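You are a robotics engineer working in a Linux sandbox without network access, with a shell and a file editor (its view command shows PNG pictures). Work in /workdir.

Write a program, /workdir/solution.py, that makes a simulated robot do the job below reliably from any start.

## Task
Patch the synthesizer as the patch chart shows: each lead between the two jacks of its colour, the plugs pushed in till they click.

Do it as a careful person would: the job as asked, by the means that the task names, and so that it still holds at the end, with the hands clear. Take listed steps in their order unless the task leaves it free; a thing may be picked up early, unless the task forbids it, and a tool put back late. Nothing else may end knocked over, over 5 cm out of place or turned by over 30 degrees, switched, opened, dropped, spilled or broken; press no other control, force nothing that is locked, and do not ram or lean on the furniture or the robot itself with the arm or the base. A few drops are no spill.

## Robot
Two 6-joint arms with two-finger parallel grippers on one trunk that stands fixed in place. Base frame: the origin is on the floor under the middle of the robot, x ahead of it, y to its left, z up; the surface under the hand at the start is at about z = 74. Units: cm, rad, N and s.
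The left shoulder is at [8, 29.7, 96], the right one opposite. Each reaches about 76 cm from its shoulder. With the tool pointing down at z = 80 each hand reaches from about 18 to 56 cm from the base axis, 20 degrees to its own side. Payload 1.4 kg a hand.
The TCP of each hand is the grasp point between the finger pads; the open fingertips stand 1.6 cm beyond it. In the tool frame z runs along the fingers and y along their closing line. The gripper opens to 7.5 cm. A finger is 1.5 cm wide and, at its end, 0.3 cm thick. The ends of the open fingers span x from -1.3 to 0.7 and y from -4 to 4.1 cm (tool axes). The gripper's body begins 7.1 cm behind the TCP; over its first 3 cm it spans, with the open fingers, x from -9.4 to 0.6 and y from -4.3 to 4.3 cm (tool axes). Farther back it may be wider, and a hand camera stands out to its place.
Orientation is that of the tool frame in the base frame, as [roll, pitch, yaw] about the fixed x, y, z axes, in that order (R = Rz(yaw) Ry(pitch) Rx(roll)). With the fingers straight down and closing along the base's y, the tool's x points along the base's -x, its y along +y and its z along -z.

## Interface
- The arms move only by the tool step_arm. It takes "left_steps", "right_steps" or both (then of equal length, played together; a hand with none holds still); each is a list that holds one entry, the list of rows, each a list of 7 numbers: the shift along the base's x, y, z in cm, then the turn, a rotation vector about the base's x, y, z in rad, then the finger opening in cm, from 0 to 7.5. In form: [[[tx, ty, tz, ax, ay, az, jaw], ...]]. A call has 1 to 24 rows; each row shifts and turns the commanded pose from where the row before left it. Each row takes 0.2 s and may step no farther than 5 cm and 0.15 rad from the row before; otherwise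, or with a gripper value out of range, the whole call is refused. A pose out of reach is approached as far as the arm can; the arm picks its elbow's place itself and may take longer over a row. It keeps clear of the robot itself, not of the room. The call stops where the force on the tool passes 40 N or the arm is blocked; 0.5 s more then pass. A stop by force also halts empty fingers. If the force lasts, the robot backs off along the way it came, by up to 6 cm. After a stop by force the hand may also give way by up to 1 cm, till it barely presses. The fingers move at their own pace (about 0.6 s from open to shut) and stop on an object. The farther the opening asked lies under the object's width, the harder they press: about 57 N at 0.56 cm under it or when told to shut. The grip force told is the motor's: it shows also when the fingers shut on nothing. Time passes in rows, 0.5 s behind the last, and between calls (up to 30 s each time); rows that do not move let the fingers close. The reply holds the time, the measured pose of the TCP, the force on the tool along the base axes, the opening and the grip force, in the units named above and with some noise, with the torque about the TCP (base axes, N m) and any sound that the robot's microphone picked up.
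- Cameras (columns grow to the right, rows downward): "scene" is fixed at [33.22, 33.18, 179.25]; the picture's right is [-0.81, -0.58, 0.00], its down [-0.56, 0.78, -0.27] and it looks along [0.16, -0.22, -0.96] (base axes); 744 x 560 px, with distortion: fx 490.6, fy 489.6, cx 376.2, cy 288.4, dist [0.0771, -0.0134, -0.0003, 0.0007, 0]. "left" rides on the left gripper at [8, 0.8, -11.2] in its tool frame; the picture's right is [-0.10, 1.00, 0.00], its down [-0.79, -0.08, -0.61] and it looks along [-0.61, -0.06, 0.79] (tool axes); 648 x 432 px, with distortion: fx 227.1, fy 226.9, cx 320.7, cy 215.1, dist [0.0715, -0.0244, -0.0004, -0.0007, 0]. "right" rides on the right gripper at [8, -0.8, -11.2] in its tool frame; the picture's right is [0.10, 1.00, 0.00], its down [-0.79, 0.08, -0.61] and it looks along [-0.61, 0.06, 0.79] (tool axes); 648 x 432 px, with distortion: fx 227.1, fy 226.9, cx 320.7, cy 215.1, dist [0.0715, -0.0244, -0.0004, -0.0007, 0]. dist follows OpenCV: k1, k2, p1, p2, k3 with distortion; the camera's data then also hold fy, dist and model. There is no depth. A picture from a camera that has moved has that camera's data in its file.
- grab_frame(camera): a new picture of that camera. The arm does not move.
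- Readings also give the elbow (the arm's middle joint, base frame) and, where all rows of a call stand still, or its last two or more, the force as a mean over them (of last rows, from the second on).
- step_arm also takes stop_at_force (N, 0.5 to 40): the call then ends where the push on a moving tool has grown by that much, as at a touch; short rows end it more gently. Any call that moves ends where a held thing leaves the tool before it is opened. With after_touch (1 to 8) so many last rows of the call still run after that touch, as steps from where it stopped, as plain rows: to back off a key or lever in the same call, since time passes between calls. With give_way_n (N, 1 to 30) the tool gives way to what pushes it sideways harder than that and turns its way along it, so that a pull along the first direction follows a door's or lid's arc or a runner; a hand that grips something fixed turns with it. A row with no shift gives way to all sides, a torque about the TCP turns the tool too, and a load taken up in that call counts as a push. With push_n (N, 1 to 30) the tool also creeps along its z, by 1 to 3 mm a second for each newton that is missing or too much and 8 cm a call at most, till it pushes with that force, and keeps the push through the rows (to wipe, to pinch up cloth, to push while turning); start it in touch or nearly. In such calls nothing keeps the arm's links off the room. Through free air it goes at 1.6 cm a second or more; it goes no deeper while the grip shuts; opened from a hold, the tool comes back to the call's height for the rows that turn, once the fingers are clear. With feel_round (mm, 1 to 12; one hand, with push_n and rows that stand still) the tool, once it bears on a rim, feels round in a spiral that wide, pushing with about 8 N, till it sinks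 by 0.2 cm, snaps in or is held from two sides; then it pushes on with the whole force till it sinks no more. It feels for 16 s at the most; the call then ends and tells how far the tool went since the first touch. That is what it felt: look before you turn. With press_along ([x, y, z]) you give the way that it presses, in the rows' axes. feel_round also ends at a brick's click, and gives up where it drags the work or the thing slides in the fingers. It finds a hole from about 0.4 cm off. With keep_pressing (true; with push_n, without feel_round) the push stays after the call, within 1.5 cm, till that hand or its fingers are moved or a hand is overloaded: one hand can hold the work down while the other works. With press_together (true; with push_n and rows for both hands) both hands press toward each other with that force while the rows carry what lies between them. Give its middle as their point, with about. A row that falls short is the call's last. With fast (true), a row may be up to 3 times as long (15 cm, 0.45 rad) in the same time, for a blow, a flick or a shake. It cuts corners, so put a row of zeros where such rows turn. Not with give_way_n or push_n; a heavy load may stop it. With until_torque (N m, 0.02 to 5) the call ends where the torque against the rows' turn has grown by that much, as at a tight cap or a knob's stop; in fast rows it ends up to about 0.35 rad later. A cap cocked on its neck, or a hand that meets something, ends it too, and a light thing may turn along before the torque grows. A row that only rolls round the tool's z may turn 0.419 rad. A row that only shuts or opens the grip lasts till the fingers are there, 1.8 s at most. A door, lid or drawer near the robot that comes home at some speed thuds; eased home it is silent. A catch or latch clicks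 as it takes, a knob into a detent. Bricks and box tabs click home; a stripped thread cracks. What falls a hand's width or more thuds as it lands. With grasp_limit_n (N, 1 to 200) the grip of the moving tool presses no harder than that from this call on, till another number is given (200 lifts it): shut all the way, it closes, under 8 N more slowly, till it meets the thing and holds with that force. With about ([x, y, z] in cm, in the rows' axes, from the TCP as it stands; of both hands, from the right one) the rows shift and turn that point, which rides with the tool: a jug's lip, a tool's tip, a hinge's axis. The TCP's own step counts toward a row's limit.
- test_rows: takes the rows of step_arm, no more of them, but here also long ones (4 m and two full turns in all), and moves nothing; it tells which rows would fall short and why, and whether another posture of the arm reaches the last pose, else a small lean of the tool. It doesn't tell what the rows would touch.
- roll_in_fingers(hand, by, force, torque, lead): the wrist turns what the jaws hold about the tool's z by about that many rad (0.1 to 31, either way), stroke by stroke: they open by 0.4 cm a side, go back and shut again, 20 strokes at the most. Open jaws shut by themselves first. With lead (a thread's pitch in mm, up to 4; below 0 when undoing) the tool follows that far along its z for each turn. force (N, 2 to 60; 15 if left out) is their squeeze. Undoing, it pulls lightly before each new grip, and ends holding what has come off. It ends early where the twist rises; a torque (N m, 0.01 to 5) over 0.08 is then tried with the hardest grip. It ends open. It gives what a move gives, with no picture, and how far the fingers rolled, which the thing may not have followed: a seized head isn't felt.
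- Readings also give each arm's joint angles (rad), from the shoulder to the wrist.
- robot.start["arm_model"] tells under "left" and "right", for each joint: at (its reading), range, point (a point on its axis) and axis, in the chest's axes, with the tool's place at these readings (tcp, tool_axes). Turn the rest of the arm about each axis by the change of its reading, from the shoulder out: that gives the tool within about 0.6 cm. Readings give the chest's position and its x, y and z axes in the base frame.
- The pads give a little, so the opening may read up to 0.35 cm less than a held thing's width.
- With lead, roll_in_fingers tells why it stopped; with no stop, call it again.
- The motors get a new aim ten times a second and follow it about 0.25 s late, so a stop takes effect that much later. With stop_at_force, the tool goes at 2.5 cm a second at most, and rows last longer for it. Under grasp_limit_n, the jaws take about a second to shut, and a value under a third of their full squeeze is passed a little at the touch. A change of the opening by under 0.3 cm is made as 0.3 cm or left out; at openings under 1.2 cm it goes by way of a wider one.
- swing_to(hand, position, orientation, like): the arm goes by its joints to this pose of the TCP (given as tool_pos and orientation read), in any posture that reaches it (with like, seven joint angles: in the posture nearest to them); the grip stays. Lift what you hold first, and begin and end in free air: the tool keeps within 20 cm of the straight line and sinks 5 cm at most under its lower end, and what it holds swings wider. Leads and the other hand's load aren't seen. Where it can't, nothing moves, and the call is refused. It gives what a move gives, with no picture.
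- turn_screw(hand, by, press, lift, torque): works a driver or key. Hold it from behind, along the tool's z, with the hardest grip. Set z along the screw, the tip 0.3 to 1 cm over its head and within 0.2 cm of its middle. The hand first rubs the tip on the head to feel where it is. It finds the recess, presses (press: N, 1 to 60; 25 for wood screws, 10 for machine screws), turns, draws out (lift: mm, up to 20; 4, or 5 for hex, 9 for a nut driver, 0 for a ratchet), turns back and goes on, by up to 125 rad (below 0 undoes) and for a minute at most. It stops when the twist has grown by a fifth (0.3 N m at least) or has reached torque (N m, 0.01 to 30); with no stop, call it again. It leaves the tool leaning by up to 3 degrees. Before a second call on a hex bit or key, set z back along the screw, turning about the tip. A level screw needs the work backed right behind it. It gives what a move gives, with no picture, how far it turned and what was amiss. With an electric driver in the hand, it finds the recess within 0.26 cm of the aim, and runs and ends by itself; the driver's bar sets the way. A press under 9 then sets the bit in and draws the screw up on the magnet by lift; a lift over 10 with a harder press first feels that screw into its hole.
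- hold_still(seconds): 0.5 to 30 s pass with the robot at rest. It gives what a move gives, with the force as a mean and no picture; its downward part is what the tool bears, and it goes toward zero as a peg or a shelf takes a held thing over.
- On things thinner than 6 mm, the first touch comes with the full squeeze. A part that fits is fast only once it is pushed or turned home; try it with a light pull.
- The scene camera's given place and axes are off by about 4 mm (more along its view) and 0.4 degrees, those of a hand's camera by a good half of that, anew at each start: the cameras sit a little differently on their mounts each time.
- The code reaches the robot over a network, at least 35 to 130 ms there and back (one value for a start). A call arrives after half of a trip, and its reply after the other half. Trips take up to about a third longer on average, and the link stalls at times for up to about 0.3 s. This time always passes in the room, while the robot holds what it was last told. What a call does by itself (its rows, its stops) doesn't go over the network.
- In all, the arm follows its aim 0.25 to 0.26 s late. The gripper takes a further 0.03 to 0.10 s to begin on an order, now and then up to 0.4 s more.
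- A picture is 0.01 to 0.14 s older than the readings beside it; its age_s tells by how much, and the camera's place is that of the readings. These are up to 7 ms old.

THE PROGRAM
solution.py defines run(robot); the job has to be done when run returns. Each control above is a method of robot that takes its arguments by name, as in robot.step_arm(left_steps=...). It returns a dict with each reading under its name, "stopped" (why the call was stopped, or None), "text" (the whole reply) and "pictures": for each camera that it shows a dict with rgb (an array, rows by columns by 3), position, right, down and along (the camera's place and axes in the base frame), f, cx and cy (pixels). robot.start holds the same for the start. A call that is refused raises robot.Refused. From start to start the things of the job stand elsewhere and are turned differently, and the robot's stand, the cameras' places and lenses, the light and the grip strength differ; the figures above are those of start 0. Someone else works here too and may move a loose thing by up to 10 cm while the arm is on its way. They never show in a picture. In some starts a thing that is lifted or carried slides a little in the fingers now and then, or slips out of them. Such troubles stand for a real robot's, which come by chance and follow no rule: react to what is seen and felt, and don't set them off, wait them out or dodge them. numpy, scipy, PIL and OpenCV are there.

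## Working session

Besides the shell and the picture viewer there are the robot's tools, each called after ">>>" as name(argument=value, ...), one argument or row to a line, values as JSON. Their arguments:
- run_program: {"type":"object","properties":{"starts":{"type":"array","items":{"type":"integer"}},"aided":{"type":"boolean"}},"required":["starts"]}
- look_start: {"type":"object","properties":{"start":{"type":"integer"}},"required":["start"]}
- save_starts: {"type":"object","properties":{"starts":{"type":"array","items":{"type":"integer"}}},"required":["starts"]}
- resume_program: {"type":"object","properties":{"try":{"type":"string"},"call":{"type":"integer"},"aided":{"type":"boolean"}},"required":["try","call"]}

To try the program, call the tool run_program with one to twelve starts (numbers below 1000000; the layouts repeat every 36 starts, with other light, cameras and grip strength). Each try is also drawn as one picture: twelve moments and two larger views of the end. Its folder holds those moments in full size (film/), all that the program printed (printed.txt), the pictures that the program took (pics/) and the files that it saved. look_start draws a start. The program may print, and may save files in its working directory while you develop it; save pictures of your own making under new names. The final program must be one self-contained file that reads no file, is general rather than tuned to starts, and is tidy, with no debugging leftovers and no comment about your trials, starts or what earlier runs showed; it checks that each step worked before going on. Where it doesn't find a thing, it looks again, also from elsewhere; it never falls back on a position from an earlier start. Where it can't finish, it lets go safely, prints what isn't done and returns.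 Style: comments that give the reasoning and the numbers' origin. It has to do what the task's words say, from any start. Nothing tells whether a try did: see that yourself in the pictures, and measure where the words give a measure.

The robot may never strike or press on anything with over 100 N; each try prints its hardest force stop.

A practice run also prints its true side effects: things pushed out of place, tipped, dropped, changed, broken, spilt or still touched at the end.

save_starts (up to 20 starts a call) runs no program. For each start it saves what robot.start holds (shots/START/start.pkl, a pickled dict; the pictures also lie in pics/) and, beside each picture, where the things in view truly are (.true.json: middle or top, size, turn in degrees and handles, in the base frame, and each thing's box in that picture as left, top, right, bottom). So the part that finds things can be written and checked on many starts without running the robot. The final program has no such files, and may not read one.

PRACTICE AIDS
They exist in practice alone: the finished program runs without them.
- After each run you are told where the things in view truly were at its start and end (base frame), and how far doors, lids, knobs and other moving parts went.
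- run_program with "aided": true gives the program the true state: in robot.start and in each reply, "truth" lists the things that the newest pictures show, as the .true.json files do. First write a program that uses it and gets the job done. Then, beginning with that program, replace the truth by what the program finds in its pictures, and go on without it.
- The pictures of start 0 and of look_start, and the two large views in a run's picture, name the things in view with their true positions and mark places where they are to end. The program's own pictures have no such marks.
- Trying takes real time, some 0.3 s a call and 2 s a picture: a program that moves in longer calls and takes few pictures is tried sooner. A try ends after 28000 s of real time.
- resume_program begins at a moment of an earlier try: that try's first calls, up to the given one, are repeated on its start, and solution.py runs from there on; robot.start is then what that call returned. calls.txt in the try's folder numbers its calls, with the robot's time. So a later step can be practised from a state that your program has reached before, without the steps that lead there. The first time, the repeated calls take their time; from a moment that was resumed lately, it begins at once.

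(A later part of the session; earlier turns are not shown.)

```bash
cd /workdir && cat src/f_calib.py src/g_plan.py
```

```text
# ---------------------------------------------------------------- calibration

def calibrate(rig, panel, sightings):
    """Fits the joints' zero errors, the cameras' mounts and the synthesizer's place to sightings
    (view, points, pixels) of its jacks. Gives the panel's pose and each sighting's misfit in pixels."""
    # The doubts are those that the robot's description gives for joints and cameras.
    arm = np.r_[rad([1.5, 1, 1, 3.5, 3.5, 3.5]), [0.2] * 3, [rad(0.25)] * 3]
    doubt = np.r_[arm, arm, [0.4, 0.4, 0.8], [rad(0.4)] * 3, [3, 3, 0.1, 0.15]]
    scene = View(rig.robot.start['pictures']['scene']).pose
    hands = list(rig.hands.values())
    angles = [joints(v.hand.name, v.reading) if v.hand else None for v, _, _ in sightings]
    yaw = np.arctan2(panel.R[1, 0], panel.R[0, 0])

    def unpack(z):
        x = z * doubt
        arms = {h: (x[12 * k:12 * k + 6], h.given_mount.nudged(x[12 * k + 6:12 * k + 12]))
                for k, h in enumerate(hands)}
        return arms, scene.nudged(x[24:30]), panel_pose(panel.p[0] + x[30], panel.p[1] + x[31],
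                                                        yaw + x[32], PANEL_Z + x[33])

    def errors(z):
        arms, scene_pose, place = unpack(z)
        for (view, points, pixels), q in zip(sightings, angles):
            pose = scene_pose
            if q is not None:
                offsets, mount = arms[view.hand]
                pose = forward(view.hand.name, q + offsets)[0] * mount
            yield view.moved(pose).pixel(place.at(points)) - pixels

    def misfit(z):
        # The play of the joints, about 1 mm, shifts all jacks of a picture alike: 1 pixel.
        parts = [np.r_[((e - e.mean(0)) / 0.6).ravel(), e.mean(0) / (0.8 if q is not None else 0.2)]
                 for e, q in zip(errors(z), angles)]
        return np.concatenate(parts + [z])

    z = least_squares(misfit, np.zeros(len(doubt)), loss='soft_l1', f_scale=2., max_nfev=25).x
    arms, rig.scene_pose, place = unpack(z)
    for hand in hands:
        hand.offsets, hand.mount = arms[hand]
    return place, [float(np.sqrt((e ** 2).sum(1).mean())) for e in errors(z)]


def viewpoint(hand, target, heading, lean, distance):
    """A tool pose whose camera has the target amid the part of its picture that the gripper leaves
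    free, as near as the arm can get to the wished lean and distance."""
    for more in range(0, 12):
        R = tool(bearing(hand.name, target) + heading * (1 - more / 14), rad(lean + 3 * more))
        pose = placed(R, hand.mount.p, target - R @ unit([-0.27, 0, 1]) * (distance + 0.7 * more))
        if hand.leeway(pose) > 0.1 and min(pose.p[2], pose.at(hand.mount.p)[2]) > PANEL_Z + 7:
            return pose
    return None


def parking(hand):
    s = SIDE[hand.name]
    return Pose([12, 50 * s, 100], tool(s * rad(60), rad(15)))


def lookout(hand, x, y, lean):
    """A pose from which the hand's camera, about 40 cm up, overlooks the table."""
    p = np.array([x, y * SIDE[hand.name], 102.])
    poses = [Pose(p, tool(0.3 * bearing(hand.name, p), rad(lean + more))) for more in range(0, 30, 3)]
    return next((pose for pose in poses if hand.leeway(pose) > 0.1), poses[-1])


def park(rig, *hands):
    away = {hand: parking(hand) for hand in hands or rig.hands.values() if norm(hand.aim.p - parking(hand).p) > 2}
    if away:
        rig.move(away, speed=30, straight=False, bows={hand: max(0, 112 - hand.aim.p[2]) * 0.6 * UP for hand in away})


def find_synthesizer(rig):
    """Its rough pose, from the scene camera or else from the hands' cameras."""
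    park(rig)
    score, panel = search_panel(rig.look())
    for hand in rig.hands.values():
        for lean in (5, 20):
            if score < 0.55:
                rig.move({hand: lookout(hand, 34, 8, lean)}, straight=False)
                score, panel = max((score, panel), search_panel(rig.look(hand)), key=lambda found: found[0])
        park(rig)
    if score < 0.35:
        raise Trouble('the synthesizer is not to be seen')
    return panel


def survey(rig):
    """Finds the synthesizer and calibrates the arms and the cameras on its jacks.
    Gives its pose and its face, as the median of all pictures."""
    panel = find_synthesizer(rig)
    scene = rig.look()
    scene.grey = rig.grey['scene'] = table_chroma(scene, panel)
    seen = fit_panel(scene, panel, (1., 0.005))
    sightings, faces = [(scene,) + seen[1:]] if whole(seen) else [], []
    for hand in rig.hands.values():
        taken = 0
        for heading, lean, distance in ((0, 5, 33), (0, 25, 22), (0.8, 15, 27), (0.5, 50, 30),
                                        (-0.5, 50, 30), (-0.8, 15, 27)):
            pose = viewpoint(hand, panel.at([1.5, 0, 0]), heading * SIDE[hand.name], lean, distance)
            if pose is None:
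                continue
            rig.move({hand: pose}, speed=30, straight=False)
            view = rig.look(hand)
            aimed = view if taken else aim_roughly(view, panel)
            if not taken:
                aimed.grey = rig.grey[hand.name] = table_chroma(aimed, panel)
            seen = fit_panel(aimed, panel, (2., 0.1))
            if whole(seen) or taken and seen and len(seen[1]) >= 8:
                sightings.append((view,) + seen[1:])
                faces.append(panel_detail(seen[0], panel))
                taken += 1
                panel, misfits = calibrate(rig, panel, sightings)
        park(rig)
        if taken < 3:
            raise Trouble(f'the {hand.name} camera does not make out the jacks')
    log('misfits', np.round(misfits, 1), [len(s[1]) for s in sightings])
    if max(misfits) > 8:    # a picture that is taken for one jack aside would be 30 pixels off
        raise Trouble('the sightings of the synthesizer disagree')
    return panel, np.median(faces, 0)


# ---------------------------------------------------------------- grips and places
# A lying plug can only be gripped across, and so it can't be pushed in between its neighbours.
# The hands therefore regrip in the air: while one lets a plug hang by the cable, the other catches
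# it by the pin and holds it out, and the first takes it by the barrel, from behind.

Y = np.array([0., 1., 0.])
STATION_X, STATION_Y, STATION_Z = 45., 10., 117.    # a hanging plug's middle, in both arms' reach
CABLE, CABLE_BEND = 27.5, 1.2                       # as measured on hanging leads
SWING_DECAY = 8.                                    # s for a swing to shrink to 1/e
# Two places in the catching pose's frame for a close stereo pair: aside, and on the way in.
CATCH_STANDS = {name: np.array([[-3, 8. * side, -6], [-3, 0, -6]]) for name, side in SIDE.items()}


def by_tip(tip, way):
    return Plug(np.asarray(tip) - TO_MIDDLE * unit(way), way)


def pin_grip(slant=rad(27)):
    """The pin's end between the pads; slanted, the barrel stands clear of the widening fingers."""
    return by_tip([0.1, 0, -0.1], [np.cos(slant), 0, -np.sin(slant)])


def barrel_grip(lean):
    """The barrel's middle in the fingertips, which then end half a centimetre above the panel.
    At a lean of 25 degrees the hand is equally narrow before and behind the upright plug."""
    way = np.array([np.sin(lean), 0, np.cos(lean)])
    return by_tip([0.05, 0, 1.3] + 3.97 * way, way)


def flat(plug, midline=0.):
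    """A plug in the tool frame as the shut pads must hold it: midway between them."""
    return Plug(plug.middle * (1 - Y) + midline * Y, plug.way * (1 - Y))


def pivot_doubts(plug, axes):
    """A plug that is held by its pin may have been swivelled by its cable, about the fingers' y."""
    doubt, swivel = doubts([0.5, 0.35, 0.5], [0, 0.04, 0], axes, axes), 0.35 * np.cross(axes[:, 1], plug.way)
    doubt[:, 3] = np.r_[-4 * swivel, swivel]
    return doubt


def hanging(plug):
    """Where the other plug's middle hangs when this one is held."""
    rise = np.arcsin(np.clip(-plug.way[2], -1, 1))
    drop = CABLE - CABLE_BEND * (rise + np.pi / 2 + np.cos(rise)) + 2.7
    return plug.cable_end - 2. * plug.way * [1, 1, 0] - drop * UP


def first_reachable(hand, poses, leeway=0.06):
    return next((pose for pose in poses if hand.leeway(pose) > leeway), None) or max(poses, key=hand.leeway)


def offering(hand, twist):
    """The pose in which the hand lets the free plug hang at the station. A cable that would leave
    the held plug upward could fall to any side, so the hand then rolls it toward the middle."""
    spot = np.array([STATION_X, STATION_Y * SIDE[hand.name], STATION_Z])
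    poses = []
    for share in (1, 0.7, 0.4, 0):
        R = tool(bearing(hand.name, spot) + share * twist, rad(112))
        if hand.hold != 'barrel' and hand.plug.way[0] > 0:
            R = R @ rot_z(SIDE[hand.name] * rad(90))
        poses.append(Pose(spot - hanging(hand.plug.under(Pose(np.zeros(3), R))), R))
    return first_reachable(hand, poses)


def facing(hand, point, distance, heading, lean=84):
    """The hand's camera looks at the point past the fingers: nearly level, so that the wall is
    behind it, or from higher up where the wrist cannot bend so far."""
    camera = hand.mount.p + distance * unit([-0.2, 0, 1])
    return first_reachable(hand, [placed(tool(heading, rad(less)), camera, point) for less in range(lean, 20, -6)])


def plan_catch(hand, plug):
    """The pose that takes a hanging plug by its pin. A bent cable may tilt the plug by 50 degrees;
    the hand follows by its roll, and comes from a side where it need not lean far."""
    plans = []
    for slant in range(2, 43, 5):
        for aside in range(-75, 76, 15):
            side = level(bearing(hand.name, plug.middle) + rad(90 + aside))
            pose = plug.frame(side) * pin_grip(rad(slant)).frame(Y).inverse()
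            lean = np.degrees(angle(pose.R[:, 2], -UP))
            if min(hand.leeway(pose * Pose(at, np.eye(3))) for at in (np.zeros(3), *CATCH_STANDS[hand.name])) > 0.08:
                plans.append((((slant - 27) / 10) ** 2 + (aside / 40) ** 2 + ((lean - 105) / 30) ** 2, pose))
    if not plans:
        raise Trouble('the plug hangs out of reach')
    return min(plans, key=lambda plan: plan[0])[1]


def handover(taker, holder, place, grip, held):
    """Poses of both hands for passing the holder's plug to the taker near a place. The hands are
    level and some 120 degrees apart, where their fingers clear each other by about 1 cm; they
    are farther apart if the cable has swivelled the plug."""
    def room(hand, pose):
        return min(hand.leeway(pose), hand.leeway(pose.shifted(-6 * pose.R[:, 2])))

    more = max(0, np.arcsin(-held.way[2]) - rad(35))
    plans = []
    for out, inward in ((0, 0), (2, 2), (4, 4), (-4, 4), (-6, 8)):
        for swing in rad([0, 12, -12, 24, -24]):
            spot = place + [out, -inward * np.clip(place[1] / 15, -1, 1), 0]
            ahead = (bearing('left', spot) + bearing('right', spot)) / 2 + swing
            taking = Pose(spot, tool(ahead - SIDE[taker.name] * (rad(60) + more / 2), rad(80) + more / 3))
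            frame = grip.under(taking).frame(taking.R[:, 1])
            poses = [frame * Pose(np.zeros(3), rot_z(a)) * held.frame(Y).inverse() for a in rad(np.arange(0, 360, 3))]
            poses = sorted((pose for pose in poses if pose.R[:, 2] @ taking.R[:, 1] * SIDE[holder.name] < 0),
                           key=lambda pose: abs(pose.R[2, 2]))
            for giving in poses[:1 + int(30 * more):3]:
                plans.append((min(room(taker, taking), room(holder, giving)), taking, giving))
                if plans[-1][0] > 0.12:
                    return taking, giving
    return max(plans, key=lambda plan: plan[0])[1:]


def beside(hand, point, out, height, lean):
    """Where a hand holds the second plug while the other works at the point: the cable's end lies
    `out` cm aside and a little behind, at that height. Slack cable that lay higher or farther ahead
    could drape itself over the working hand, which would then draw the plug again as it leaves."""
    body, plans = hand_points(0.6), []
    for aside in range(50, 141, 10):
        away = bearing(OTHER[hand.name], point) + SIDE[hand.name] * rad(aside)
        end = np.r_[(point + out * level(away))[:2], height]
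        for skew in range(0, 91, 15):
            for more in (0, 15, -15, 30, -30):
                R = tool(away + SIDE[hand.name] * rad(skew + 180), rad(max(lean + more, 5)))
                pose = placed(R, hand.plug.cable_end, end)
                if hand.leeway(pose) > 0.08 and box_distance(pose.at(body), [0, -30, 0], [6, 30, 200]) > 7:
                    plans.append((((aside - 100) / 20) ** 2 + (skew / 35) ** 2 + (more / 25) ** 2, pose))
    if not plans:
        raise Trouble('there is no room for the second plug')
    return min(plans, key=lambda plan: plan[0])[1]


def waiting(hand):
    """Where an empty hand is out of the other's way."""
    return Pose([36, 34 * SIDE[hand.name], 108], tool(0, rad(45)))


def upright(hand, plug, tip, heading=None):
    """The pose that stands the held plug upright with its tip there; at the end of the arm's
    reach the plug may lean a little."""
    heading = bearing(hand.name, tip) if heading is None else heading
    lean = np.arctan2(plug.way[0], plug.way[2])
    return first_reachable(hand, [placed(tool(heading, lean + rad(more)), plug.tip, tip) for more in range(16)], 0.2)


def needed_lean(hand, points):
    """The least lean from 25 degrees on at which the hand reaches 5 cm above all these jacks."""
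    for lean in rad(np.arange(25, 60)):
        if all(hand.leeway(placed(tool(bearing(hand.name, p), lean), barrel_grip(lean).tip, p + 5 * UP)) > 0.35
               for p in points):
            break
    return lean


def hand_points(jaw):
    """Points on the gripper's outside, in the tool frame: fingers, plate, motor and camera."""
    corners = [finger_corners(jaw, side) for side in (1, -1)]
    fingers = [c[:4] + (c[4:] - c[:4]) * t for c in corners for t in (0, 0.15, 0.3, 0.5, 0.75, 1)]
    plate = [[x, y, -8.6] for x in (0.6, -4.4, -9.4) for y in (-4.3, 0, 4.3)]
    motor = [[-4.4 + 3.3 * np.cos(a), 3.3 * np.sin(a), z] for a in np.arange(6) for z in (-13, -19)]
    camera = [[x, y, z] for x in (4, 7.2, 10.2) for y in (-2, 2) for z in (-10.6, -13.6)]
    return np.vstack(fingers + [plate, motor, camera])


def box_distance(points, low, high):
    return np.linalg.norm(np.maximum(np.maximum(low - points, points - high), 0), axis=-1).min()


def room_for(points, panel, chart, seated):
    """How far the points are from the synthesizer with its knobs and plugs, and from the chart."""
    local = panel.local(points)
    return min([box_distance(local, [NEAR, -HALF, -6], [FAR, HALF, 0]),
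                box_distance(local, [8.5, -13, 0], [FAR, 13, 2.5]),
                box_distance(chart.local(points), [0, -CARD_HALF, -12], [CARD_TOP, CARD_HALF, 0.5])]
               + [box_distance(local - jack_place(jack), [-1, -1, 0], [1, 1, 6]) for jack in seated])


def pick_choices():
    """(cost, skew, lean, its direction from the bearing), cheapest first. A skew between the fingers
    and the plug turns the plug as they shut; a lean gives reach, at about 4 mm a degree."""
    leans = [(0, 0)] + [(lean, aside) for lean in range(5, 46, 5) for aside in (0, -30, 30, -60, 60)]
    return sorted((((skew / 22) ** 2 + (lean / 20) ** 2, rad(skew), rad(lean), rad(aside))
                   for skew in range(-40, 41, 10) for lean, aside in leans), key=lambda choice: choice[0])


PICK_CHOICES = pick_choices()
PICK_JAW, PICK_BACK = 2.8, 8.


def plan_pick(hand, plug, room):
    """The best grip across a lying plug's barrel: cost and pose; room(points) tells their clearance.
    Where none leaves 1.2 cm, it is the one that leaves most."""
    points, tight = hand_points(PICK_JAW), (np.inf, None)
    along = np.arctan2(plug.way[1], plug.way[0])
    for cost, skew, lean, aside in PICK_CHOICES:
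        for flip in (np.pi, 0):
            R = turn(np.cross(level(bearing(hand.name, plug.middle) + aside), UP) * lean) @ tool(along + flip + skew, 0)
            pose = placed(R, [0, 0, 1.05], plug.middle)
            # The lowest fingertip comes down to the surface that the plug lies on, no farther.
            under = plug.middle[2] - BARREL_RADIUS - pose.at(hand_points(1.4))[:, 2].min()
            pose = pose.shifted(R[:, 2] * min(under, 0.1) / R[2, 2] * (under > 0))
            if min(hand.leeway(pose), hand.leeway(pose.shifted(-PICK_BACK * R[:, 2]))) < 0.1:
                continue
            body = pose.at(points)
            clearance = room(body) if body[points[:, 2] < -2, 2].min() > TABLE + 1.5 else 0
            if clearance > 1.2:
                return cost, pose
            if clearance > 0.5:
                tight = min(tight, (cost + 10 + 15 * (1.2 - clearance), pose), key=lambda plan: plan[0])
    return tight
```

```bash
cd /workdir && sed -n 1,360p src/h_job.py
```

```text
# ---------------------------------------------------------------- the job

ON_BARREL, ON_PIN = (1.05, 1.5), (0.25, 0.7)    # openings read with a barrel or a pin in the fingers
SURE = 0.88                                     # plugs rate 0.95 or more, look-alikes less than this
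HELD = 0.85                                     # the same for a plug between fingers
# Where the tip is set down, outward and to the left of the jack's middle; the hole draws it in from 0.2 cm.
PECKS = [(0, 0), (0, 0), (-0.2, 0), (0.2, 0), (-0.1, 0.2), (-0.1, -0.2), (-0.4, 0), (0.4, 0)]
INWARD = 0.12    # the arm and the pads yield outward by this much as the tip bears down


def made_out(colour, rating):
    """For a plug that is known to be near. The white one has only its outline to go by."""
    return rating > (0.42 if colour == 'white' else 0.65)


def between(value, limits):
    return limits[0] < value < limits[1]


class Job:
    def __init__(self, rig):
        self.rig = rig
        self.hands = list(rig.hands.values())
        self.panel = self.face = self.chart = None
        self.patch = {}     # colour: its two jacks
        self.seated = {}    # jack: the colour of the plug that has clicked into it
        self.searches = 0
        self.troubles = 0   # failed tries at the present step
        self.doubted = False    # whether the plug to be pushed in has to be measured again
        self.misheld = False    # whether it has to be gripped anew
        self.blocked = []       # jacks at which a plug has stuck short of the click, once for each time

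    def other(self, hand):
        return self.rig.hands[OTHER[hand.name]]

    def busy(self):
        return [hand for hand in self.hands if hand.hold]

    def spot(self, jack):
        return self.panel.at(jack_place(jack))

    def seated_of(self, colour):
        return [jack for jack in self.patch[colour] if jack in self.seated]

    def aside(self, hand, spot, out, height, lean):
        return beside(hand, spot, out, height, lean) if hand.hold else waiting(hand)

    def lean_for(self, hand, colour):
        return needed_lean(hand, [self.spot(jack) for jack in self.patch[colour]])

    def inserters(self, colour):
        """The hands that reach both jacks without leaning far, else the one that leans less."""
        leans = {hand: self.lean_for(hand, colour) for hand in self.hands}
        return [hand for hand in self.hands if leans[hand] <= max(rad(33), min(leans.values()))]

    def release(self, hand, jaw):
        self.rig.grip(hand, jaw)
        hand.plug = hand.hold = None

    def check_holds(self):
        if any(hand.hold and hand.width < ON_PIN[0] for hand in self.hands):
            raise Trouble('a plug has slipped out of the fingers')

    def back_off(self, hand, distance):
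        poses = [hand.aim.shifted(-share * distance * hand.aim.R[:, 2]) for share in (1, 0.8, 0.6, 0.4)]
        self.rig.go({hand: first_reachable(hand, poses, 0.02)}, speed=12)

    def follow_synthesizer(self, view):
        """Takes up the synthesizer's new place if it has been shifted. True if it is to be seen.
        One jack aside the rings would fit as well, so the fit is compared with a fresh search."""
        slack = (0.5, 0.02) if view.hand else (1., 0.005)
        guesses = [self.panel, search_panel(view)[1] or self.panel]
        fits = [fit_panel(view, guess, slack, self.face) for guess in guesses]
        counts = [len(fit[1]) if fit else 0 for fit in fits]
        best = int(counts[1] > counts[0] + 3)
        if counts[best] >= 10 and np.ptp(fits[best][1][:, 1]) > 10:
            panel = laid_on(view, guesses[best], *fits[best][1:])
            shift = max(norm(panel.at(jack_place(jack)) - self.spot(jack)) for jack in GRID)
            log('synth', counts, round(shift, 2))
            if shift > (0.9 if view.hand else 0.4):
                self.panel = panel
        else:
            log('synth', counts)
        return counts[best] >= 6

    # ------------------------------------------------------------ the chart

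    def read_patch(self):
        """A reading that lacks one of the leads' colours counts only if no other view does better."""
        readings = []
        for x, z, lean in ((-2, 28, 45), (-6, 30, 50), (2, 26, 55)):
            for hand in sorted(self.hands, key=lambda hand: -SIDE[hand.name] * self.panel.p[1]):
                pose = Pose(self.panel.p + [x, 0, z], tool(0, rad(lean)))
                if hand.leeway(pose) < 0.05:
                    continue
                self.rig.move({hand: pose}, speed=30, straight=False)
                view = self.rig.look(hand)
                park(self.rig)
                score, chart = search_chart(view, self.panel)
                patch = read_chart(view, chart) if score > 0.4 else None
                if patch and len(patch) == len(HUES):
                    return patch, chart
                readings += [(patch, chart)] if patch else []
        if not readings:
            raise Trouble('the chart cannot be read')
        return max(readings, key=lambda reading: len(reading[0]))

    # ------------------------------------------------------------ picking a lead up

    def lying(self, view, colour, centre, size):
        found = lying_plugs(view, colour, centre, size, outlines(view, self.panel, self.chart))
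        log('lying', colour, [(round(r, 2), p.middle) for r, p in found[:4]])
        return [plug for rating, plug in found if rating > SURE]

    def best_pick(self, plugs, hands, preferred):
        def room(points):
            return room_for(points, self.panel, self.chart, self.seated)

        plans = [(*plan_pick(hand, plug, room), hand, plug) for hand in hands for plug in plugs]
        plans = [plan for plan in plans if plan[1]]
        return min(plans, key=lambda plan: plan[0] + 1.5 * (plan[2] not in preferred))[1:] if plans else None

    def search_lead(self, colour):
        """A plan for picking the lead up, from the scene camera or else from the hands' cameras."""
        stands = [None] + [(hand, *at) for at in ((32, 24, 0), (42, 24, 18), (36, 6, 5)) for hand in self.hands]
        for k in range(len(stands)):
            stand = stands[(k + self.searches) % len(stands)]
            park(self.rig, *[hand for hand in self.hands if not stand or hand is not stand[0]])
            if stand:
                self.rig.go({stand[0]: lookout(*stand)}, speed=30, straight=False)
            view = self.rig.look(stand and stand[0])
            self.follow_synthesizer(view)
            plugs = self.lying(view, colour, np.array([46, self.panel.p[1]]), 90)
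            plan = self.best_pick(plugs, self.hands, self.inserters(colour))
            if plan:
                self.searches += k + 1    # should this come to nothing, the next search begins elsewhere
                return plan
        raise Trouble('no plug is to be seen within reach')

    def pick(self, colour):
        """Takes a plug off the table, across its barrel, and lifts the lead clear."""
        rig = self.rig
        pose, hand, plug = self.search_lead(colour)
        park(rig, self.other(hand))
        hand.jaw = PICK_JAW
        above = pose.shifted(-PICK_BACK * pose.R[:, 2])
        rig.go({hand: above}, straight=False, bows={hand: 12 * UP})
        for _ in range(4):
            plugs = self.lying(rig.look(hand), colour, plug.middle, 28)
            same = [seen for seen in plugs if norm(seen.middle - plug.middle) < 2]
            plan = self.best_pick(same, [hand], []) or self.best_pick(plugs, [hand], [])
            if not plan:
                raise Trouble('the plug is not where it was seen')
            pose, _, plug = plan
            change, above = above.to(pose.shifted(-PICK_BACK * pose.R[:, 2])), pose.shifted(-PICK_BACK * pose.R[:, 2])
            if norm(change[:3]) < 2.5 and norm(change[3:]) < 0.45:
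                break
            rig.go({hand: above}, speed=12)
        near = pose.shifted(-2.5 * pose.R[:, 2])
        rig.go({hand: near}, speed=10)
        rig.settle(hand, near, 0.2)
        # Far out the arm's model is less true, so the fingertips are aimed to touch the table.
        deeper = np.clip((norm((pose.p - shoulder(hand.name))[:2]) - 48) / 20, 0, 0.7) + 0.2 * self.troubles
        rig.go({hand: hand.aim.shifted(pose.p - hand.pose.p - deeper * UP)}, speed=4)
        rig.grip(hand, 0)
        log('picked', hand.width, hand.pose.local(plug.middle))
        if not between(hand.width, ON_BARREL):
            self.release(hand, PICK_JAW)
            raise Trouble('the fingers missed the barrel')
        hand.plug, hand.hold = flat(plug.under(hand.pose.inverse())), 'across'
        self.searches = 0
        self.back_off(hand, 4)

    def lift(self, hand):
        """Straight up, till the free plug is above the patched cables."""
        heading = bearing(hand.name, hand.pose.p)
        out = np.clip(norm((hand.pose.p - shoulder(hand.name))[:2]), 36, 58)
        self.rig.go({hand: Pose(shoulder(hand.name) + out * level(heading) + 34 * UP, tool(heading, rad(95)))})

    # ------------------------------------------------------------ regripping in the air

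    def locate(self, views, colour, guess, doubt, tries=5000):
        plug, rating = fit_plug([Sight(view, colour, guess.middle) for view in views], guess, doubt, tries)
        log('locate', round(rating, 2), plug.tip, plug.way)
        trace(views, [(plug, rating)] * len(views), guess)
        if not made_out(colour, rating):
            raise Trouble('the hanging plug is not to be seen')
        return plug

    def await_rest(self, hand, colour, plug):
        """Waits till the hanging plug swings by no more than a millimetre or two; gives a picture of it."""
        for _ in range(4):
            views = []
            for _ in range(3):
                views.append(self.rig.look(hand))
                time.sleep(0.25)    # a swing takes about a second
            places = np.array([self.locate([view], colour, plug, doubts([1.2, 1.2, 0], [0, 0, 0]), 1500).middle
                               for view in views])
            swing = np.linalg.norm(places - places.mean(0), axis=1).max()
            log('swing', swing)
            if swing < 0.15:
                return views[-1]
            self.rig.wait(SWING_DECAY * np.log(swing / 0.1))
            if swing < 0.5:
                break
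        return self.rig.look(hand)

    def catch(self, holder, colour):
        """The other hand catches the plug that hangs from the holder, by its pin."""
        rig, hand = self.rig, self.other(holder)
        # After a miss the holder turns and the catcher looks from another height.
        twist, lean = ((0, 84), (0.7, 100), (-0.7, 110))[self.troubles % 3]
        pose = offering(holder, twist)
        plug = Plug(hanging(holder.plug.under(pose)) + 2.5 * UP, -UP)    # a kinked cable hangs higher
        headings = bearing(hand.name, plug.middle) + SIDE[hand.name] * np.array([0.25, -0.6])
        hand.jaw = 5
        if holder.pose.p[2] < 120:
            self.lift(holder)
        rig.go({holder: pose, hand: facing(hand, plug.middle, 27, headings[0], lean)}, gently=True)
        views = [rig.look(hand)]
        rig.go({hand: facing(hand, plug.middle, 27, headings[1], lean)}, straight=False)
        views.append(rig.look(hand))
        plug = self.locate(views, colour, plug, doubts([2.5, 2.5, 2], [0.35, 0.35, 0]), 20000)
        # Those views give the tilt. The arm's errors cancel only in views from near the grip.
        pose = plan_catch(hand, plug)
        stands = [pose * Pose(at, np.eye(3)) for at in CATCH_STANDS[hand.name]]
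        rig.go({hand: stands[0]}, speed=15)
        views = [self.await_rest(hand, colour, plug)]
        rig.go({hand: stands[1]}, speed=10)
        views.append(rig.look(hand))
        seen = self.locate(views, colour, plug, doubts([0.8, 0.8, 0.6], [0.04, 0.04, 0.04]))
        log('moved', (seen.tip - plug.tip) @ pose.R, 'lean', np.degrees(angle(pose.R[:, 2], -UP)))
        pose = pose.shifted(seen.tip - plug.tip)
        rig.go({hand: pose}, speed=6)
        rig.settle(hand, pose, 0.2)
        self.shut_on_pin(hand, seen)

    def shut_on_pin(self, hand, plug):
        held = flat(plug.under(hand.pose.inverse()))
        self.rig.grip(hand, 0)
        log('caught', hand.width)
        if not between(hand.width, ON_PIN):
            self.release(hand, 5)
            self.back_off(hand, 7)
            raise Trouble('the fingers missed the pin')
        hand.plug, hand.hold = held, 'pin'

    def passing_place(self, taker, colour):
        """High up, where the free plug hangs clear, or above the plug that is in its jack."""
        for spot in map(self.spot, self.seated_of(colour)):
            return np.array([max(spot[0], 39), spot[1], PANEL_Z + 23])
        return np.array([41, 3 * SIDE[taker.name], 125.])

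    def let_go(self, hand, colour):
        """Lowers the hand's plug to where it will hang from the other hand, and lets it go there."""
        holder = self.other(hand)
        grip = barrel_grip(self.lean_for(hand, colour))
        giving = handover(hand, holder, self.passing_place(hand, colour), grip, holder.plug)[1]
        spot = hanging(holder.plug.under(giving)) + 4 * UP
        heading = bearing(hand.name, spot)
        self.rig.go({holder: giving, hand: placed(tool(heading, rad(75)), hand.plug.middle, spot - level(heading))},
                    bows={hand: -13 * level(heading)})
        self.release(hand, 4)
        self.rig.go({hand: hand.aim.shifted(-9 * level(heading) + 2 * UP)})

    def take(self, hand, colour):
        """Takes the plug that the other hand holds by the pin: by its barrel, from behind."""
        rig, holder = self.rig, self.other(hand)
        grip = barrel_grip(self.lean_for(hand, colour))
        hand.jaw = 3.4
        for _ in range(3):
            pose, giving = handover(hand, holder, self.passing_place(hand, colour), grip, holder.plug)
            plug = holder.plug.under(giving)
            # From straight behind the cable hides the plug in part, so the first look is from the side.
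            heading = np.arctan2(plug.way[1], plug.way[0]) + SIDE[hand.name] * rad(35)
            rig.go({hand: facing(hand, plug.middle, 23, heading)})
            if norm(holder.aim.to(giving)) > 0.1:
                rig.go({holder: giving}, speed=12)
            sights = [HeldSight(rig.look(hand), colour, plug.middle, (2.5, 8))]
            expected, plug = plug, self.offered(sights, holder)
            if angle(plug.way, expected.way) < rad(16):
                break
            holder.plug = flat(plug.under(holder.pose.inverse()))
        side = pose.R[:, 1]
        pose = plug.frame(side) * grip.frame(Y).inverse()
        # The cable often bends aside. Fingers that came from behind would fold it in beside the
        # barrel; from above they press it down and out of the grip.
        rig.go({hand: pose.shifted(-4.5 * pose.R[:, 0])}, speed=12, bows={hand: -2 * pose.R[:, 0]})
        sights.append(HeldSight(rig.look(hand), colour, plug.middle, (2.5, 8)))
        plug = self.offered(sights, holder)
        pose = plug.frame(side) * grip.frame(Y).inverse()
        rig.go({hand: pose}, speed=5)
        rig.settle(hand, pose, 0.12)
        held = flat(plug.under(hand.pose.inverse()), hand.midline)
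        rig.grip(hand, 0)
        log('taken', hand.width, held.tip, held.way, grip.tip)
        if not between(hand.width, ON_BARREL):
            self.release(hand, 3.4)
            self.back_off(hand, 6)
            raise Trouble('the fingers missed the barrel')
        hand.plug, hand.hold, self.doubted, self.misheld = held, 'barrel', False, False
        self.release(holder, 3)
        self.back_off(holder, 8)

    def offered(self, sights, holder):
        """The plug in the holder's fingers; if it isn't where it was, the cable has swivelled it."""
        fits = []
        for held in [holder.plug] + [pin_grip(rad(slant)) for slant in (27, 55)]:
            guess = held.under(holder.pose)
            fits.append(fit_plug(sights, guess, pivot_doubts(guess, holder.pose.R), 8000))
            if fits[-1][1] > 1:
                break
        plug, rating = max(fits, key=lambda fit: fit[1])
        log('in holder', round(rating, 2), len(fits), holder.pose.local(plug.middle), holder.plug.middle, plug.way @ holder.pose.R, holder.plug.way)
        trace([sights[-1].view], [(plug, rating)], guess)
        if rating < HELD:
            raise Trouble('the offered plug is not to be seen')
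        return plug

    def remeasure(self, hand, colour, view, touched=False):
        """Corrects the held plug's place and tilt by the hand's own camera, which cannot tell its
        distance. Once the tip has touched the panel its height is known, and that is kept."""
        view, plug = view.moved(hand.mount), hand.plug
        hand.views = hand.views[-2:] + [view]
        # A second plug is often hidden by its own cable; the white one is too like the rings.
        if self.other(hand).hold and colour != 'white':
            seen, rating = fit_plug([HeldSight(view, colour, plug.middle, (0, 4.2))], plug,
                                    doubts([0.3, 0.15, 0], [0, 0, 0], ray_axes(view, plug.middle)), 500)
            if rating > 0.7:
                hand.middles.append(seen.middle[1])
            log('midline', round(rating, 2), seen.middle[1].round(2), hand.midline.round(2))
        plug = flat(plug, hand.midline)
        shifts = end_shifts(hand.views, colour, plug)
        if shifts:
            ahead, across = np.cross(Y, unit(plug.tip - view.pose.p)), np.cross(Y, plug.way)
            along = across if touched else ahead
            front = plug.tip - PIN_LENGTH * plug.way + shifts[1] * along / (along @ ahead)
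            way = unit(plug.way + 0.6 * (shifts[0] - shifts[1]) / (2.7 * across @ ahead) * across)
            plug = by_tip(front + PIN_LENGTH * way, way)
        hand.plug = flat(plug, hand.midline)

    def show(self, hand, colour, spot):
        """Holds the plug out above the spot; the other hand's camera looks at it from the side.
        Gives that picture, and the pose in which the other hand could take the pin."""
        rig, helper = self.rig, self.other(hand)
        place = np.array([max(spot[0], 39), spot[1], PANEL_Z + 23])
        pose, pin_pose = handover(hand, helper, place, hand.plug, pin_grip())
        rig.go({hand: pose, helper: self.aside(helper, spot, 13, 97, 35)})
        plug = hand.plug.under(pose)
        heading = np.arctan2(plug.way[1], plug.way[0]) + SIDE[hand.name] * rad(100)
        rig.go({helper: facing(helper, plug.tip, 24, heading)})
        return rig.look(helper), pin_pose

    def shown(self, hand, colour, views):
        """The plug that the hand holds by the barrel, fitted to pictures from two sides."""
        guess, axes = hand.plug.under(hand.pose), hand.pose.R
        plug, rating = fit_plug([HeldSight(view, colour, guess.middle, (0, 3.8)) for view in views], guess,
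                                doubts([0.5, 0.2, 0.5], [0.2, 0.02, 0.2], axes, axes))
```

```bash
cd /workdir && sed -n 361,704p src/h_job.py
```

```text
        trace(views, [(plug, rating)] * len(views), guess)
        log('inspected', round(rating, 2), hand.pose.local(plug.tip), hand.plug.tip, plug.way @ axes, hand.plug.way)
        return plug if made_out(colour, rating) else guess

    def inspect(self, hand, colour, spot):
        """Measures the held plug with both hands' cameras."""
        rig, helper = self.rig, self.other(hand)
        plug = self.shown(hand, colour, [self.show(hand, colour, spot)[0], rig.look(hand)])
        hand.plug, hand.views = flat(plug.under(hand.pose.inverse()), hand.midline), []
        rig.go({helper: self.aside(helper, spot, 13, 97, 35)})
        self.check_grip(hand, colour)

    def check_grip(self, hand, colour):
        grip = barrel_grip(self.lean_for(hand, colour))
        if angle(hand.plug.way, grip.way) > rad(17):
            raise BadGrip('the plug has swivelled in the fingers')

    def take_back(self, holder, colour):
        """The other hand takes a second plug by its pin again, so that it can be gripped anew."""
        rig, hand = self.rig, self.other(holder)
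        hand.jaw = 3.4
        view, pose = self.show(holder, colour, self.spot(self.seated_of(colour)[0]))
        rig.go({hand: pose * Pose([0, 0, -7], np.eye(3))}, speed=12, bows={hand: -3 * pose.R[:, 2]})
        plug = self.shown(holder, colour, [view, rig.look(hand)])
        pose = plug.frame(pose.R[:, 1]) * pin_grip().frame(Y).inverse()
        rig.go({hand: pose}, speed=5)
        rig.settle(hand, pose, 0.15)
        self.shut_on_pin(hand, plug)
        self.release(holder, 3.4)
        # Up and back, so that the cable sinks out from between the fingers.
        rig.go({holder: first_reachable(holder, [holder.aim * Pose([-up, 0, -4], np.eye(3)) for up in (5, 3, 1)])},
               speed=8)

    # ------------------------------------------------------------ plugging in

    def panel_view(self, hand):
        """A picture of the hand's camera, its pose set right by the jacks in view."""
        view = self.rig.look(hand)
        seen = fit_panel(view, self.panel, (0.5, 0.02), self.face)
        if seen:
            hand.drift = seen[0].pose * view.pose.inverse()
        log('drift', len(seen[1]) if seen else 'no panel', hand.drift.at(hand.pose.p) - hand.pose.p)
        view = view.moved(hand.drift * view.pose)
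        view.tool = hand.drift * view.tool
        return view

    def push(self, hand):
        """Pushes the plug down, and harder once it is in the hole. True once it has clicked.
        From 0.5 cm above the panel 10 N take it 1.5 cm down or more in the hole, 1 cm at most beside it."""
        start = hand.pose.p
        for force, sinks in ((10, 1.25), (20, 1.6), (27, 0)):
            self.rig.press(hand, force, 7)
            moved = hand.pose.p - start
            log('push', force, round(-moved[2], 2))
            if 'snap' in self.rig.heard:
                return True
            self.check_holds()
            if norm(moved[:2]) > 0.7:
                raise Trouble('the plug gives way in the fingers')
            if self.rig.stopped or -moved[2] < sinks:
                break
        return False

    def ease_off(self, hand, jaw):
        self.rig.press(hand, 1, 4)
        self.rig.grip(hand, jaw)

    def push_anew(self, hand):
        """A plug that is well in stands by itself. If it goes no farther, the fingertips may have
        met the panel or a cable, or it is wedged askew: the fingers take it anew and higher up."""
        rig = self.rig
        self.ease_off(hand, 2.2)
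        pose = hand.pose.shifted(0.6 * UP)
        rig.go({hand: pose}, speed=3)
        rig.settle(hand, pose, 0.15)
        rig.grip(hand, 0)
        self.check_holds()
        rig.press(hand, 27, 12)
        log('pushed again', rig.heard)
        return 'snap' in rig.heard

    def draw(self, hand, colour, tip):
        """The open fingers take a plug that stands in a jack, with its tip there, and draw it."""
        rig = self.rig
        self.panel_view(hand)
        plug = by_tip(hand.drift.inverse().at(tip), -UP)
        pose = upright(hand, barrel_grip(self.lean_for(hand, colour)), plug.tip)
        rig.go({hand: pose}, speed=4)
        rig.settle(hand, pose, 0.15)
        hand.plug, hand.hold = flat(plug.under(hand.pose.inverse()), hand.midline), 'barrel'
        rig.grip(hand, 0)
        log('drawn', hand.width, hand.plug.tip)
        self.check_holds()
        rig.go({hand: hand.aim.shifted(5 * UP)}, speed=3)

    def stir(self, hand, spot):
        """Sweeps cables away from the jack: the tip goes round it, just above the panel."""
        centre = hand.aim.shifted(spot - self.panel_view(hand).tool.at(hand.plug.tip))
        heights = np.r_[3, 2, 1, 0.5, [0.15] * 26, 1, 2, 3]
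        angles = (-1) ** len(self.blocked) * 0.35 * np.arange(len(heights)) + 2 * len(self.blocked)
        log('stir')
        self.rig.send({hand: [centre.shifted(1.6 * level(a) + h * UP) for a, h in zip(angles, heights)]})

    def peck(self, hand, colour, jack):
        """Sets the tip down on the jack till it goes in. True once it has clicked.
        Each descent is long and straight, as friction makes the tip wander where a joint turns back."""
        rig, spot = self.rig, self.spot(jack)
        outward = rot_z(bearing(hand.name, spot))
        hand.drift, touched, cluttered, misses = SAME, False, jack in self.blocked, 0
        for _ in PECKS:
            target = spot + outward @ [PECKS[misses][0] - INWARD, PECKS[misses][1], 0]
            above = upright(hand, hand.plug, hand.drift.inverse().at(target + 4 * UP))
            rig.go({hand: above}, speed=10)
            if cluttered:
                self.stir(hand, spot)
                rig.go({hand: above}, speed=5)
            for height in (2, 0.5):
                view = self.panel_view(hand)
                self.remeasure(hand, colour, view, touched)
                error = target + height * UP - view.tool.at(hand.plug.tip)
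                rig.go({hand: hand.aim.shifted(error)}, speed=5)
            if self.push(hand):
                log('PECK snap', misses, ((hand.drift * hand.pose).at(hand.plug.tip) - spot) @ outward)
                return True
            view = self.panel_view(hand)
            tip = view.tool.at(hand.plug.tip)
            depth = spot[2] - tip[2]
            log('PECK', misses, (tip - spot) @ outward, 'last error', error @ outward)
            if depth > 1.2:
                if self.push_anew(hand):
                    return True
                # What keeps it out then is a cable under the barrel, 0.3 cm thick.
                self.blocked.append(jack)
                self.ease_off(hand, 2.2)
                self.draw(hand, colour, spot - min(depth, PIN_LENGTH - 0.3) * UP)
                touched, cluttered, misses = False, True, 0
            else:
                # The tip lies on the panel, which tells what the camera can't: how far off it is.
                ray = tip - view.pose.p
                shift = np.clip(depth, -0.45, 0.45) * ray / ray[2]
                hand.plug = Plug(hand.plug.middle + shift @ view.tool.R, hand.plug.way)
                touched, cluttered, misses = True, misses == 3, misses + 1
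        return False

    def insert(self, hand, colour):
        rig, helper = self.rig, self.other(hand)
        jack = max((jack for jack in self.patch[colour] if jack not in self.seated),
                   key=lambda jack: norm(self.spot(jack) - shoulder(hand.name)))
        spot, heading = self.spot(jack), bearing(hand.name, self.spot(jack))
        if hand.pose.p[2] > 115 and helper.hold:
            rig.go({hand: Pose(spot + 45 * UP - 4 * level(heading), tool(heading, rad(80))),
                    helper: beside(helper, spot, 8, 106, 70)})
            rig.go({hand: placed(tool(heading, rad(45)), hand.plug.tip, spot + 19 * UP),
                    helper: beside(helper, spot, 12, 92, 35)})
        elif self.doubted:
            self.inspect(hand, colour, spot)
        rig.go({hand: upright(hand, hand.plug, spot + 9 * UP), helper: self.aside(helper, spot, 16, 87.5, 10)})
        view = rig.look(hand)
        if not (self.follow_synthesizer(view) or self.follow_synthesizer(rig.look())):
            raise Trouble('the jacks are not to be seen')
        if norm(self.spot(jack) - spot) > 2:
            return
        self.remeasure(hand, colour, view)
        self.doubted = True
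        if not self.peck(hand, colour, jack):
            raise (BadGrip if self.troubles else Trouble)(f'the plug does not click into {jack_name(jack)}')
        self.seated[jack], self.doubted = colour, False
        rig.press(hand, 1, 4)
        self.release(hand, 2.8)
        # Up till the cable is out from between the fingers.
        clear = [hand.aim.shifted(16 * UP - back * level(heading)) for back in (0, 3, 6, 9)]
        rig.go({hand: first_reachable(hand, clear)}, speed=10)

    def check_seated(self, colour):
        """After a pop, strikes from the list the plugs that have come out. While one hand holds a
        lead, the other looks only for that lead's first plug."""
        rig, free = self.rig, [hand for hand in self.hands if not hand.hold]
        jacks = list(self.seated) if len(free) == 2 else self.seated_of(colour)
        if not (free and jacks):
            return
        middle, views = np.mean([self.spot(jack) for jack in jacks], 0), []
        for hand in free:
            other = self.other(hand)
            if other.hold:
                rig.go({other: beside(other, middle, 15, 94, 20)})
            else:
                park(rig, other)
            for pose in filter(None, (viewpoint(hand, middle, SIDE[hand.name] * twist, lean, 35)
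                                      for twist, lean in ((0.3, 15), (0, 40), (-0.7, 30)))):
                rig.move({hand: pose}, straight=False, bows={hand: 4 * UP})
                self.follow_synthesizer(rig.look(hand))
                views.append(self.panel_view(hand))
        doubt = {jack: max((gaping(view, self.spot(jack)) for view in views), default=0)
                 - max((standing(view, self.seated[jack], self.spot(jack)) for view in views), default=0)
                 for jack in jacks}
        log('doubts', {jack: round(doubt[jack], 1) for jack in jacks})
        # Cables may hide an empty jack, so for each pop the most doubtful one counts as empty.
        heard = rig.pops if len(free) == 2 else 0
        for rank, jack in enumerate(sorted(jacks, key=doubt.get, reverse=True)):
            if doubt[jack] > (-0.1 if rank < heard else 0.5):
                print(f'the {self.seated.pop(jack)} plug has come out of {jack_name(jack)}')
                rig.pops = max(rig.pops - 1, 0)
        if len(free) == 2:
            rig.pops = 0

    def unplug(self, colour):
        """Draws a lead's first plug again: its second one can be caught only while it hangs."""
        rig, hand, jack = self.rig, self.inserters(colour)[0], self.seated_of(colour)[0]
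        grip, tip = barrel_grip(self.lean_for(hand, colour)), self.spot(jack) - PIN_LENGTH * UP
        park(rig, self.other(hand))
        hand.jaw, hand.drift, pops = 3, SAME, rig.pops
        rig.go({hand: upright(hand, grip, tip + 20 * UP)}, straight=False, bows={hand: 8 * UP})
        rig.go({hand: upright(hand, grip, tip + 6 * UP)})
        self.draw(hand, colour, tip)
        del self.seated[jack]
        rig.pops = pops

    # ------------------------------------------------------------ one lead

    def step(self, colour):
        """Does what comes next for this lead, going by what the hands hold."""
        self.check_holds()
        holds = {hand.hold: hand for hand in self.hands}
        busy = self.busy()
        first_in = self.seated_of(colour)
        inserters = self.inserters(colour)
        if not busy:
            (self.unplug if first_in else self.pick)(colour)
        elif 'barrel' in holds and first_in and self.misheld:
            self.take_back(holds['barrel'], colour)
        elif 'barrel' in holds and (first_in or 'pin' in holds):
            self.insert(holds['barrel'], colour)
        elif len(busy) == 2:
            self.let_go(holds.get('across') or inserters[0], colour)
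        elif 'pin' in holds and (first_in or holds[None] in inserters):
            self.take(holds[None], colour)
        else:
            self.catch(busy[0], colour)

    def recover(self):
        """Finds out what the hands still hold and takes them clear of the work."""
        rig = self.rig
        rig.wait(1)
        for hand in self.hands:
            if not (hand.hold and hand.width > ON_PIN[0]):
                self.release(hand, max(hand.jaw, 3))
            pose = hand.pose.shifted(np.clip(93 - hand.pose.p[2], 0, 9) * UP)
            if hand.pose.p[2] < 92 and hand.leeway(pose) > 0.02:
                rig.move({hand: pose}, speed=8)

    def put_down(self, colour):
        """Lets one plug go: to hang from the other hand, to lie by the plug that is in, or on the table."""
        rig = self.rig
        hand = min(self.busy(), key=lambda hand: hand.hold == 'pin')
        spots = [self.spot(jack) for jack in self.seated_of(colour)]
        try:
            if self.other(hand).hold:
                return self.let_go(hand, colour)
            park(rig, self.other(hand))
            if spots:
                rig.go({hand: beside(hand, spots[0], 13, 92, 10)})
            else:
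                spot = self.panel.at([0, SIDE[hand.name] * (HALF + 8), TABLE - PANEL_Z])
                for lean, height in ((60, 40), (15, 7)):
                    R = tool(bearing(hand.name, spot), rad(lean))
                    rig.go({hand: placed(R, hand.plug.middle, spot + height * UP)}, speed=10)
        except Trouble as trouble:
            print(f'{colour} lead: {trouble}')
        self.release(hand, 5)
        park(rig, hand)

    def is_patched(self, colour):
        return len(self.seated_of(colour)) == 2

    def patch_lead(self, colour):
        """Steps on till the lead is in. A step that fails thrice is undone: a second plug goes back
        to the other hand, any other is let go."""
        self.troubles = total = 0
        checked = 0
        while not self.is_patched(colour):
            try:
                mark(self, colour)
                if self.rig.pops > checked:
                    self.check_seated(colour)
                checked = self.rig.pops
                self.step(colour)
                self.troubles = 0
            except Trouble as trouble:
                print(f'{colour} lead: {trouble}')
                self.troubles, total = self.troubles + 1, total + 1
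                self.recover()
                if total > 8:
                    return
                if self.busy() and (self.troubles > 2 or isinstance(trouble, BadGrip)):
                    self.troubles = 0
                    if self.seated_of(colour) and self.busy()[0].hold == 'barrel' and not self.misheld:
                        self.misheld = True
                    else:
                        self.put_down(colour)

    # ------------------------------------------------------------ the whole patch

    def open_leads(self):
        """Near rows first, so that no cable has sunk over a jack that is still to be used."""
        left = [colour for colour in self.patch if not self.is_patched(colour)]
        return sorted(left, key=lambda colour: (-sum(row for _, row in self.patch[colour]), colour == 'white'))

    def prepare(self):
        for last in (False, False, True):
            try:
                self.panel, self.face = survey(self.rig)
                self.patch, self.chart = self.read_patch()
                return
            except Trouble as trouble:
                if last:
                    raise
                print(f'{trouble}; looking again')

    def patch_all(self):
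        tries = dict.fromkeys(self.patch, 0)
        while self.open_leads():
            colour = min(self.open_leads(), key=tries.get)
            tries[colour] += 1
            if tries[colour] > 3:
                return
            self.patch_lead(colour)
            while self.busy():
                self.put_down(colour)
            if self.rig.pops:
                self.check_seated(None)


def run(robot):
    job = Job(Rig(robot))
    try:
        job.prepare()
        job.patch_all()
    except (Trouble, robot.Refused) as trouble:
        print(f'stopped: {trouble}')
    park(job.rig)
    if not job.patch:
        print('not done: no lead is patched')
    for colour in job.open_leads():
        print(f'not done: the {colour} lead,', ' to '.join(jack_name(jack) for jack in job.patch[colour]))
```

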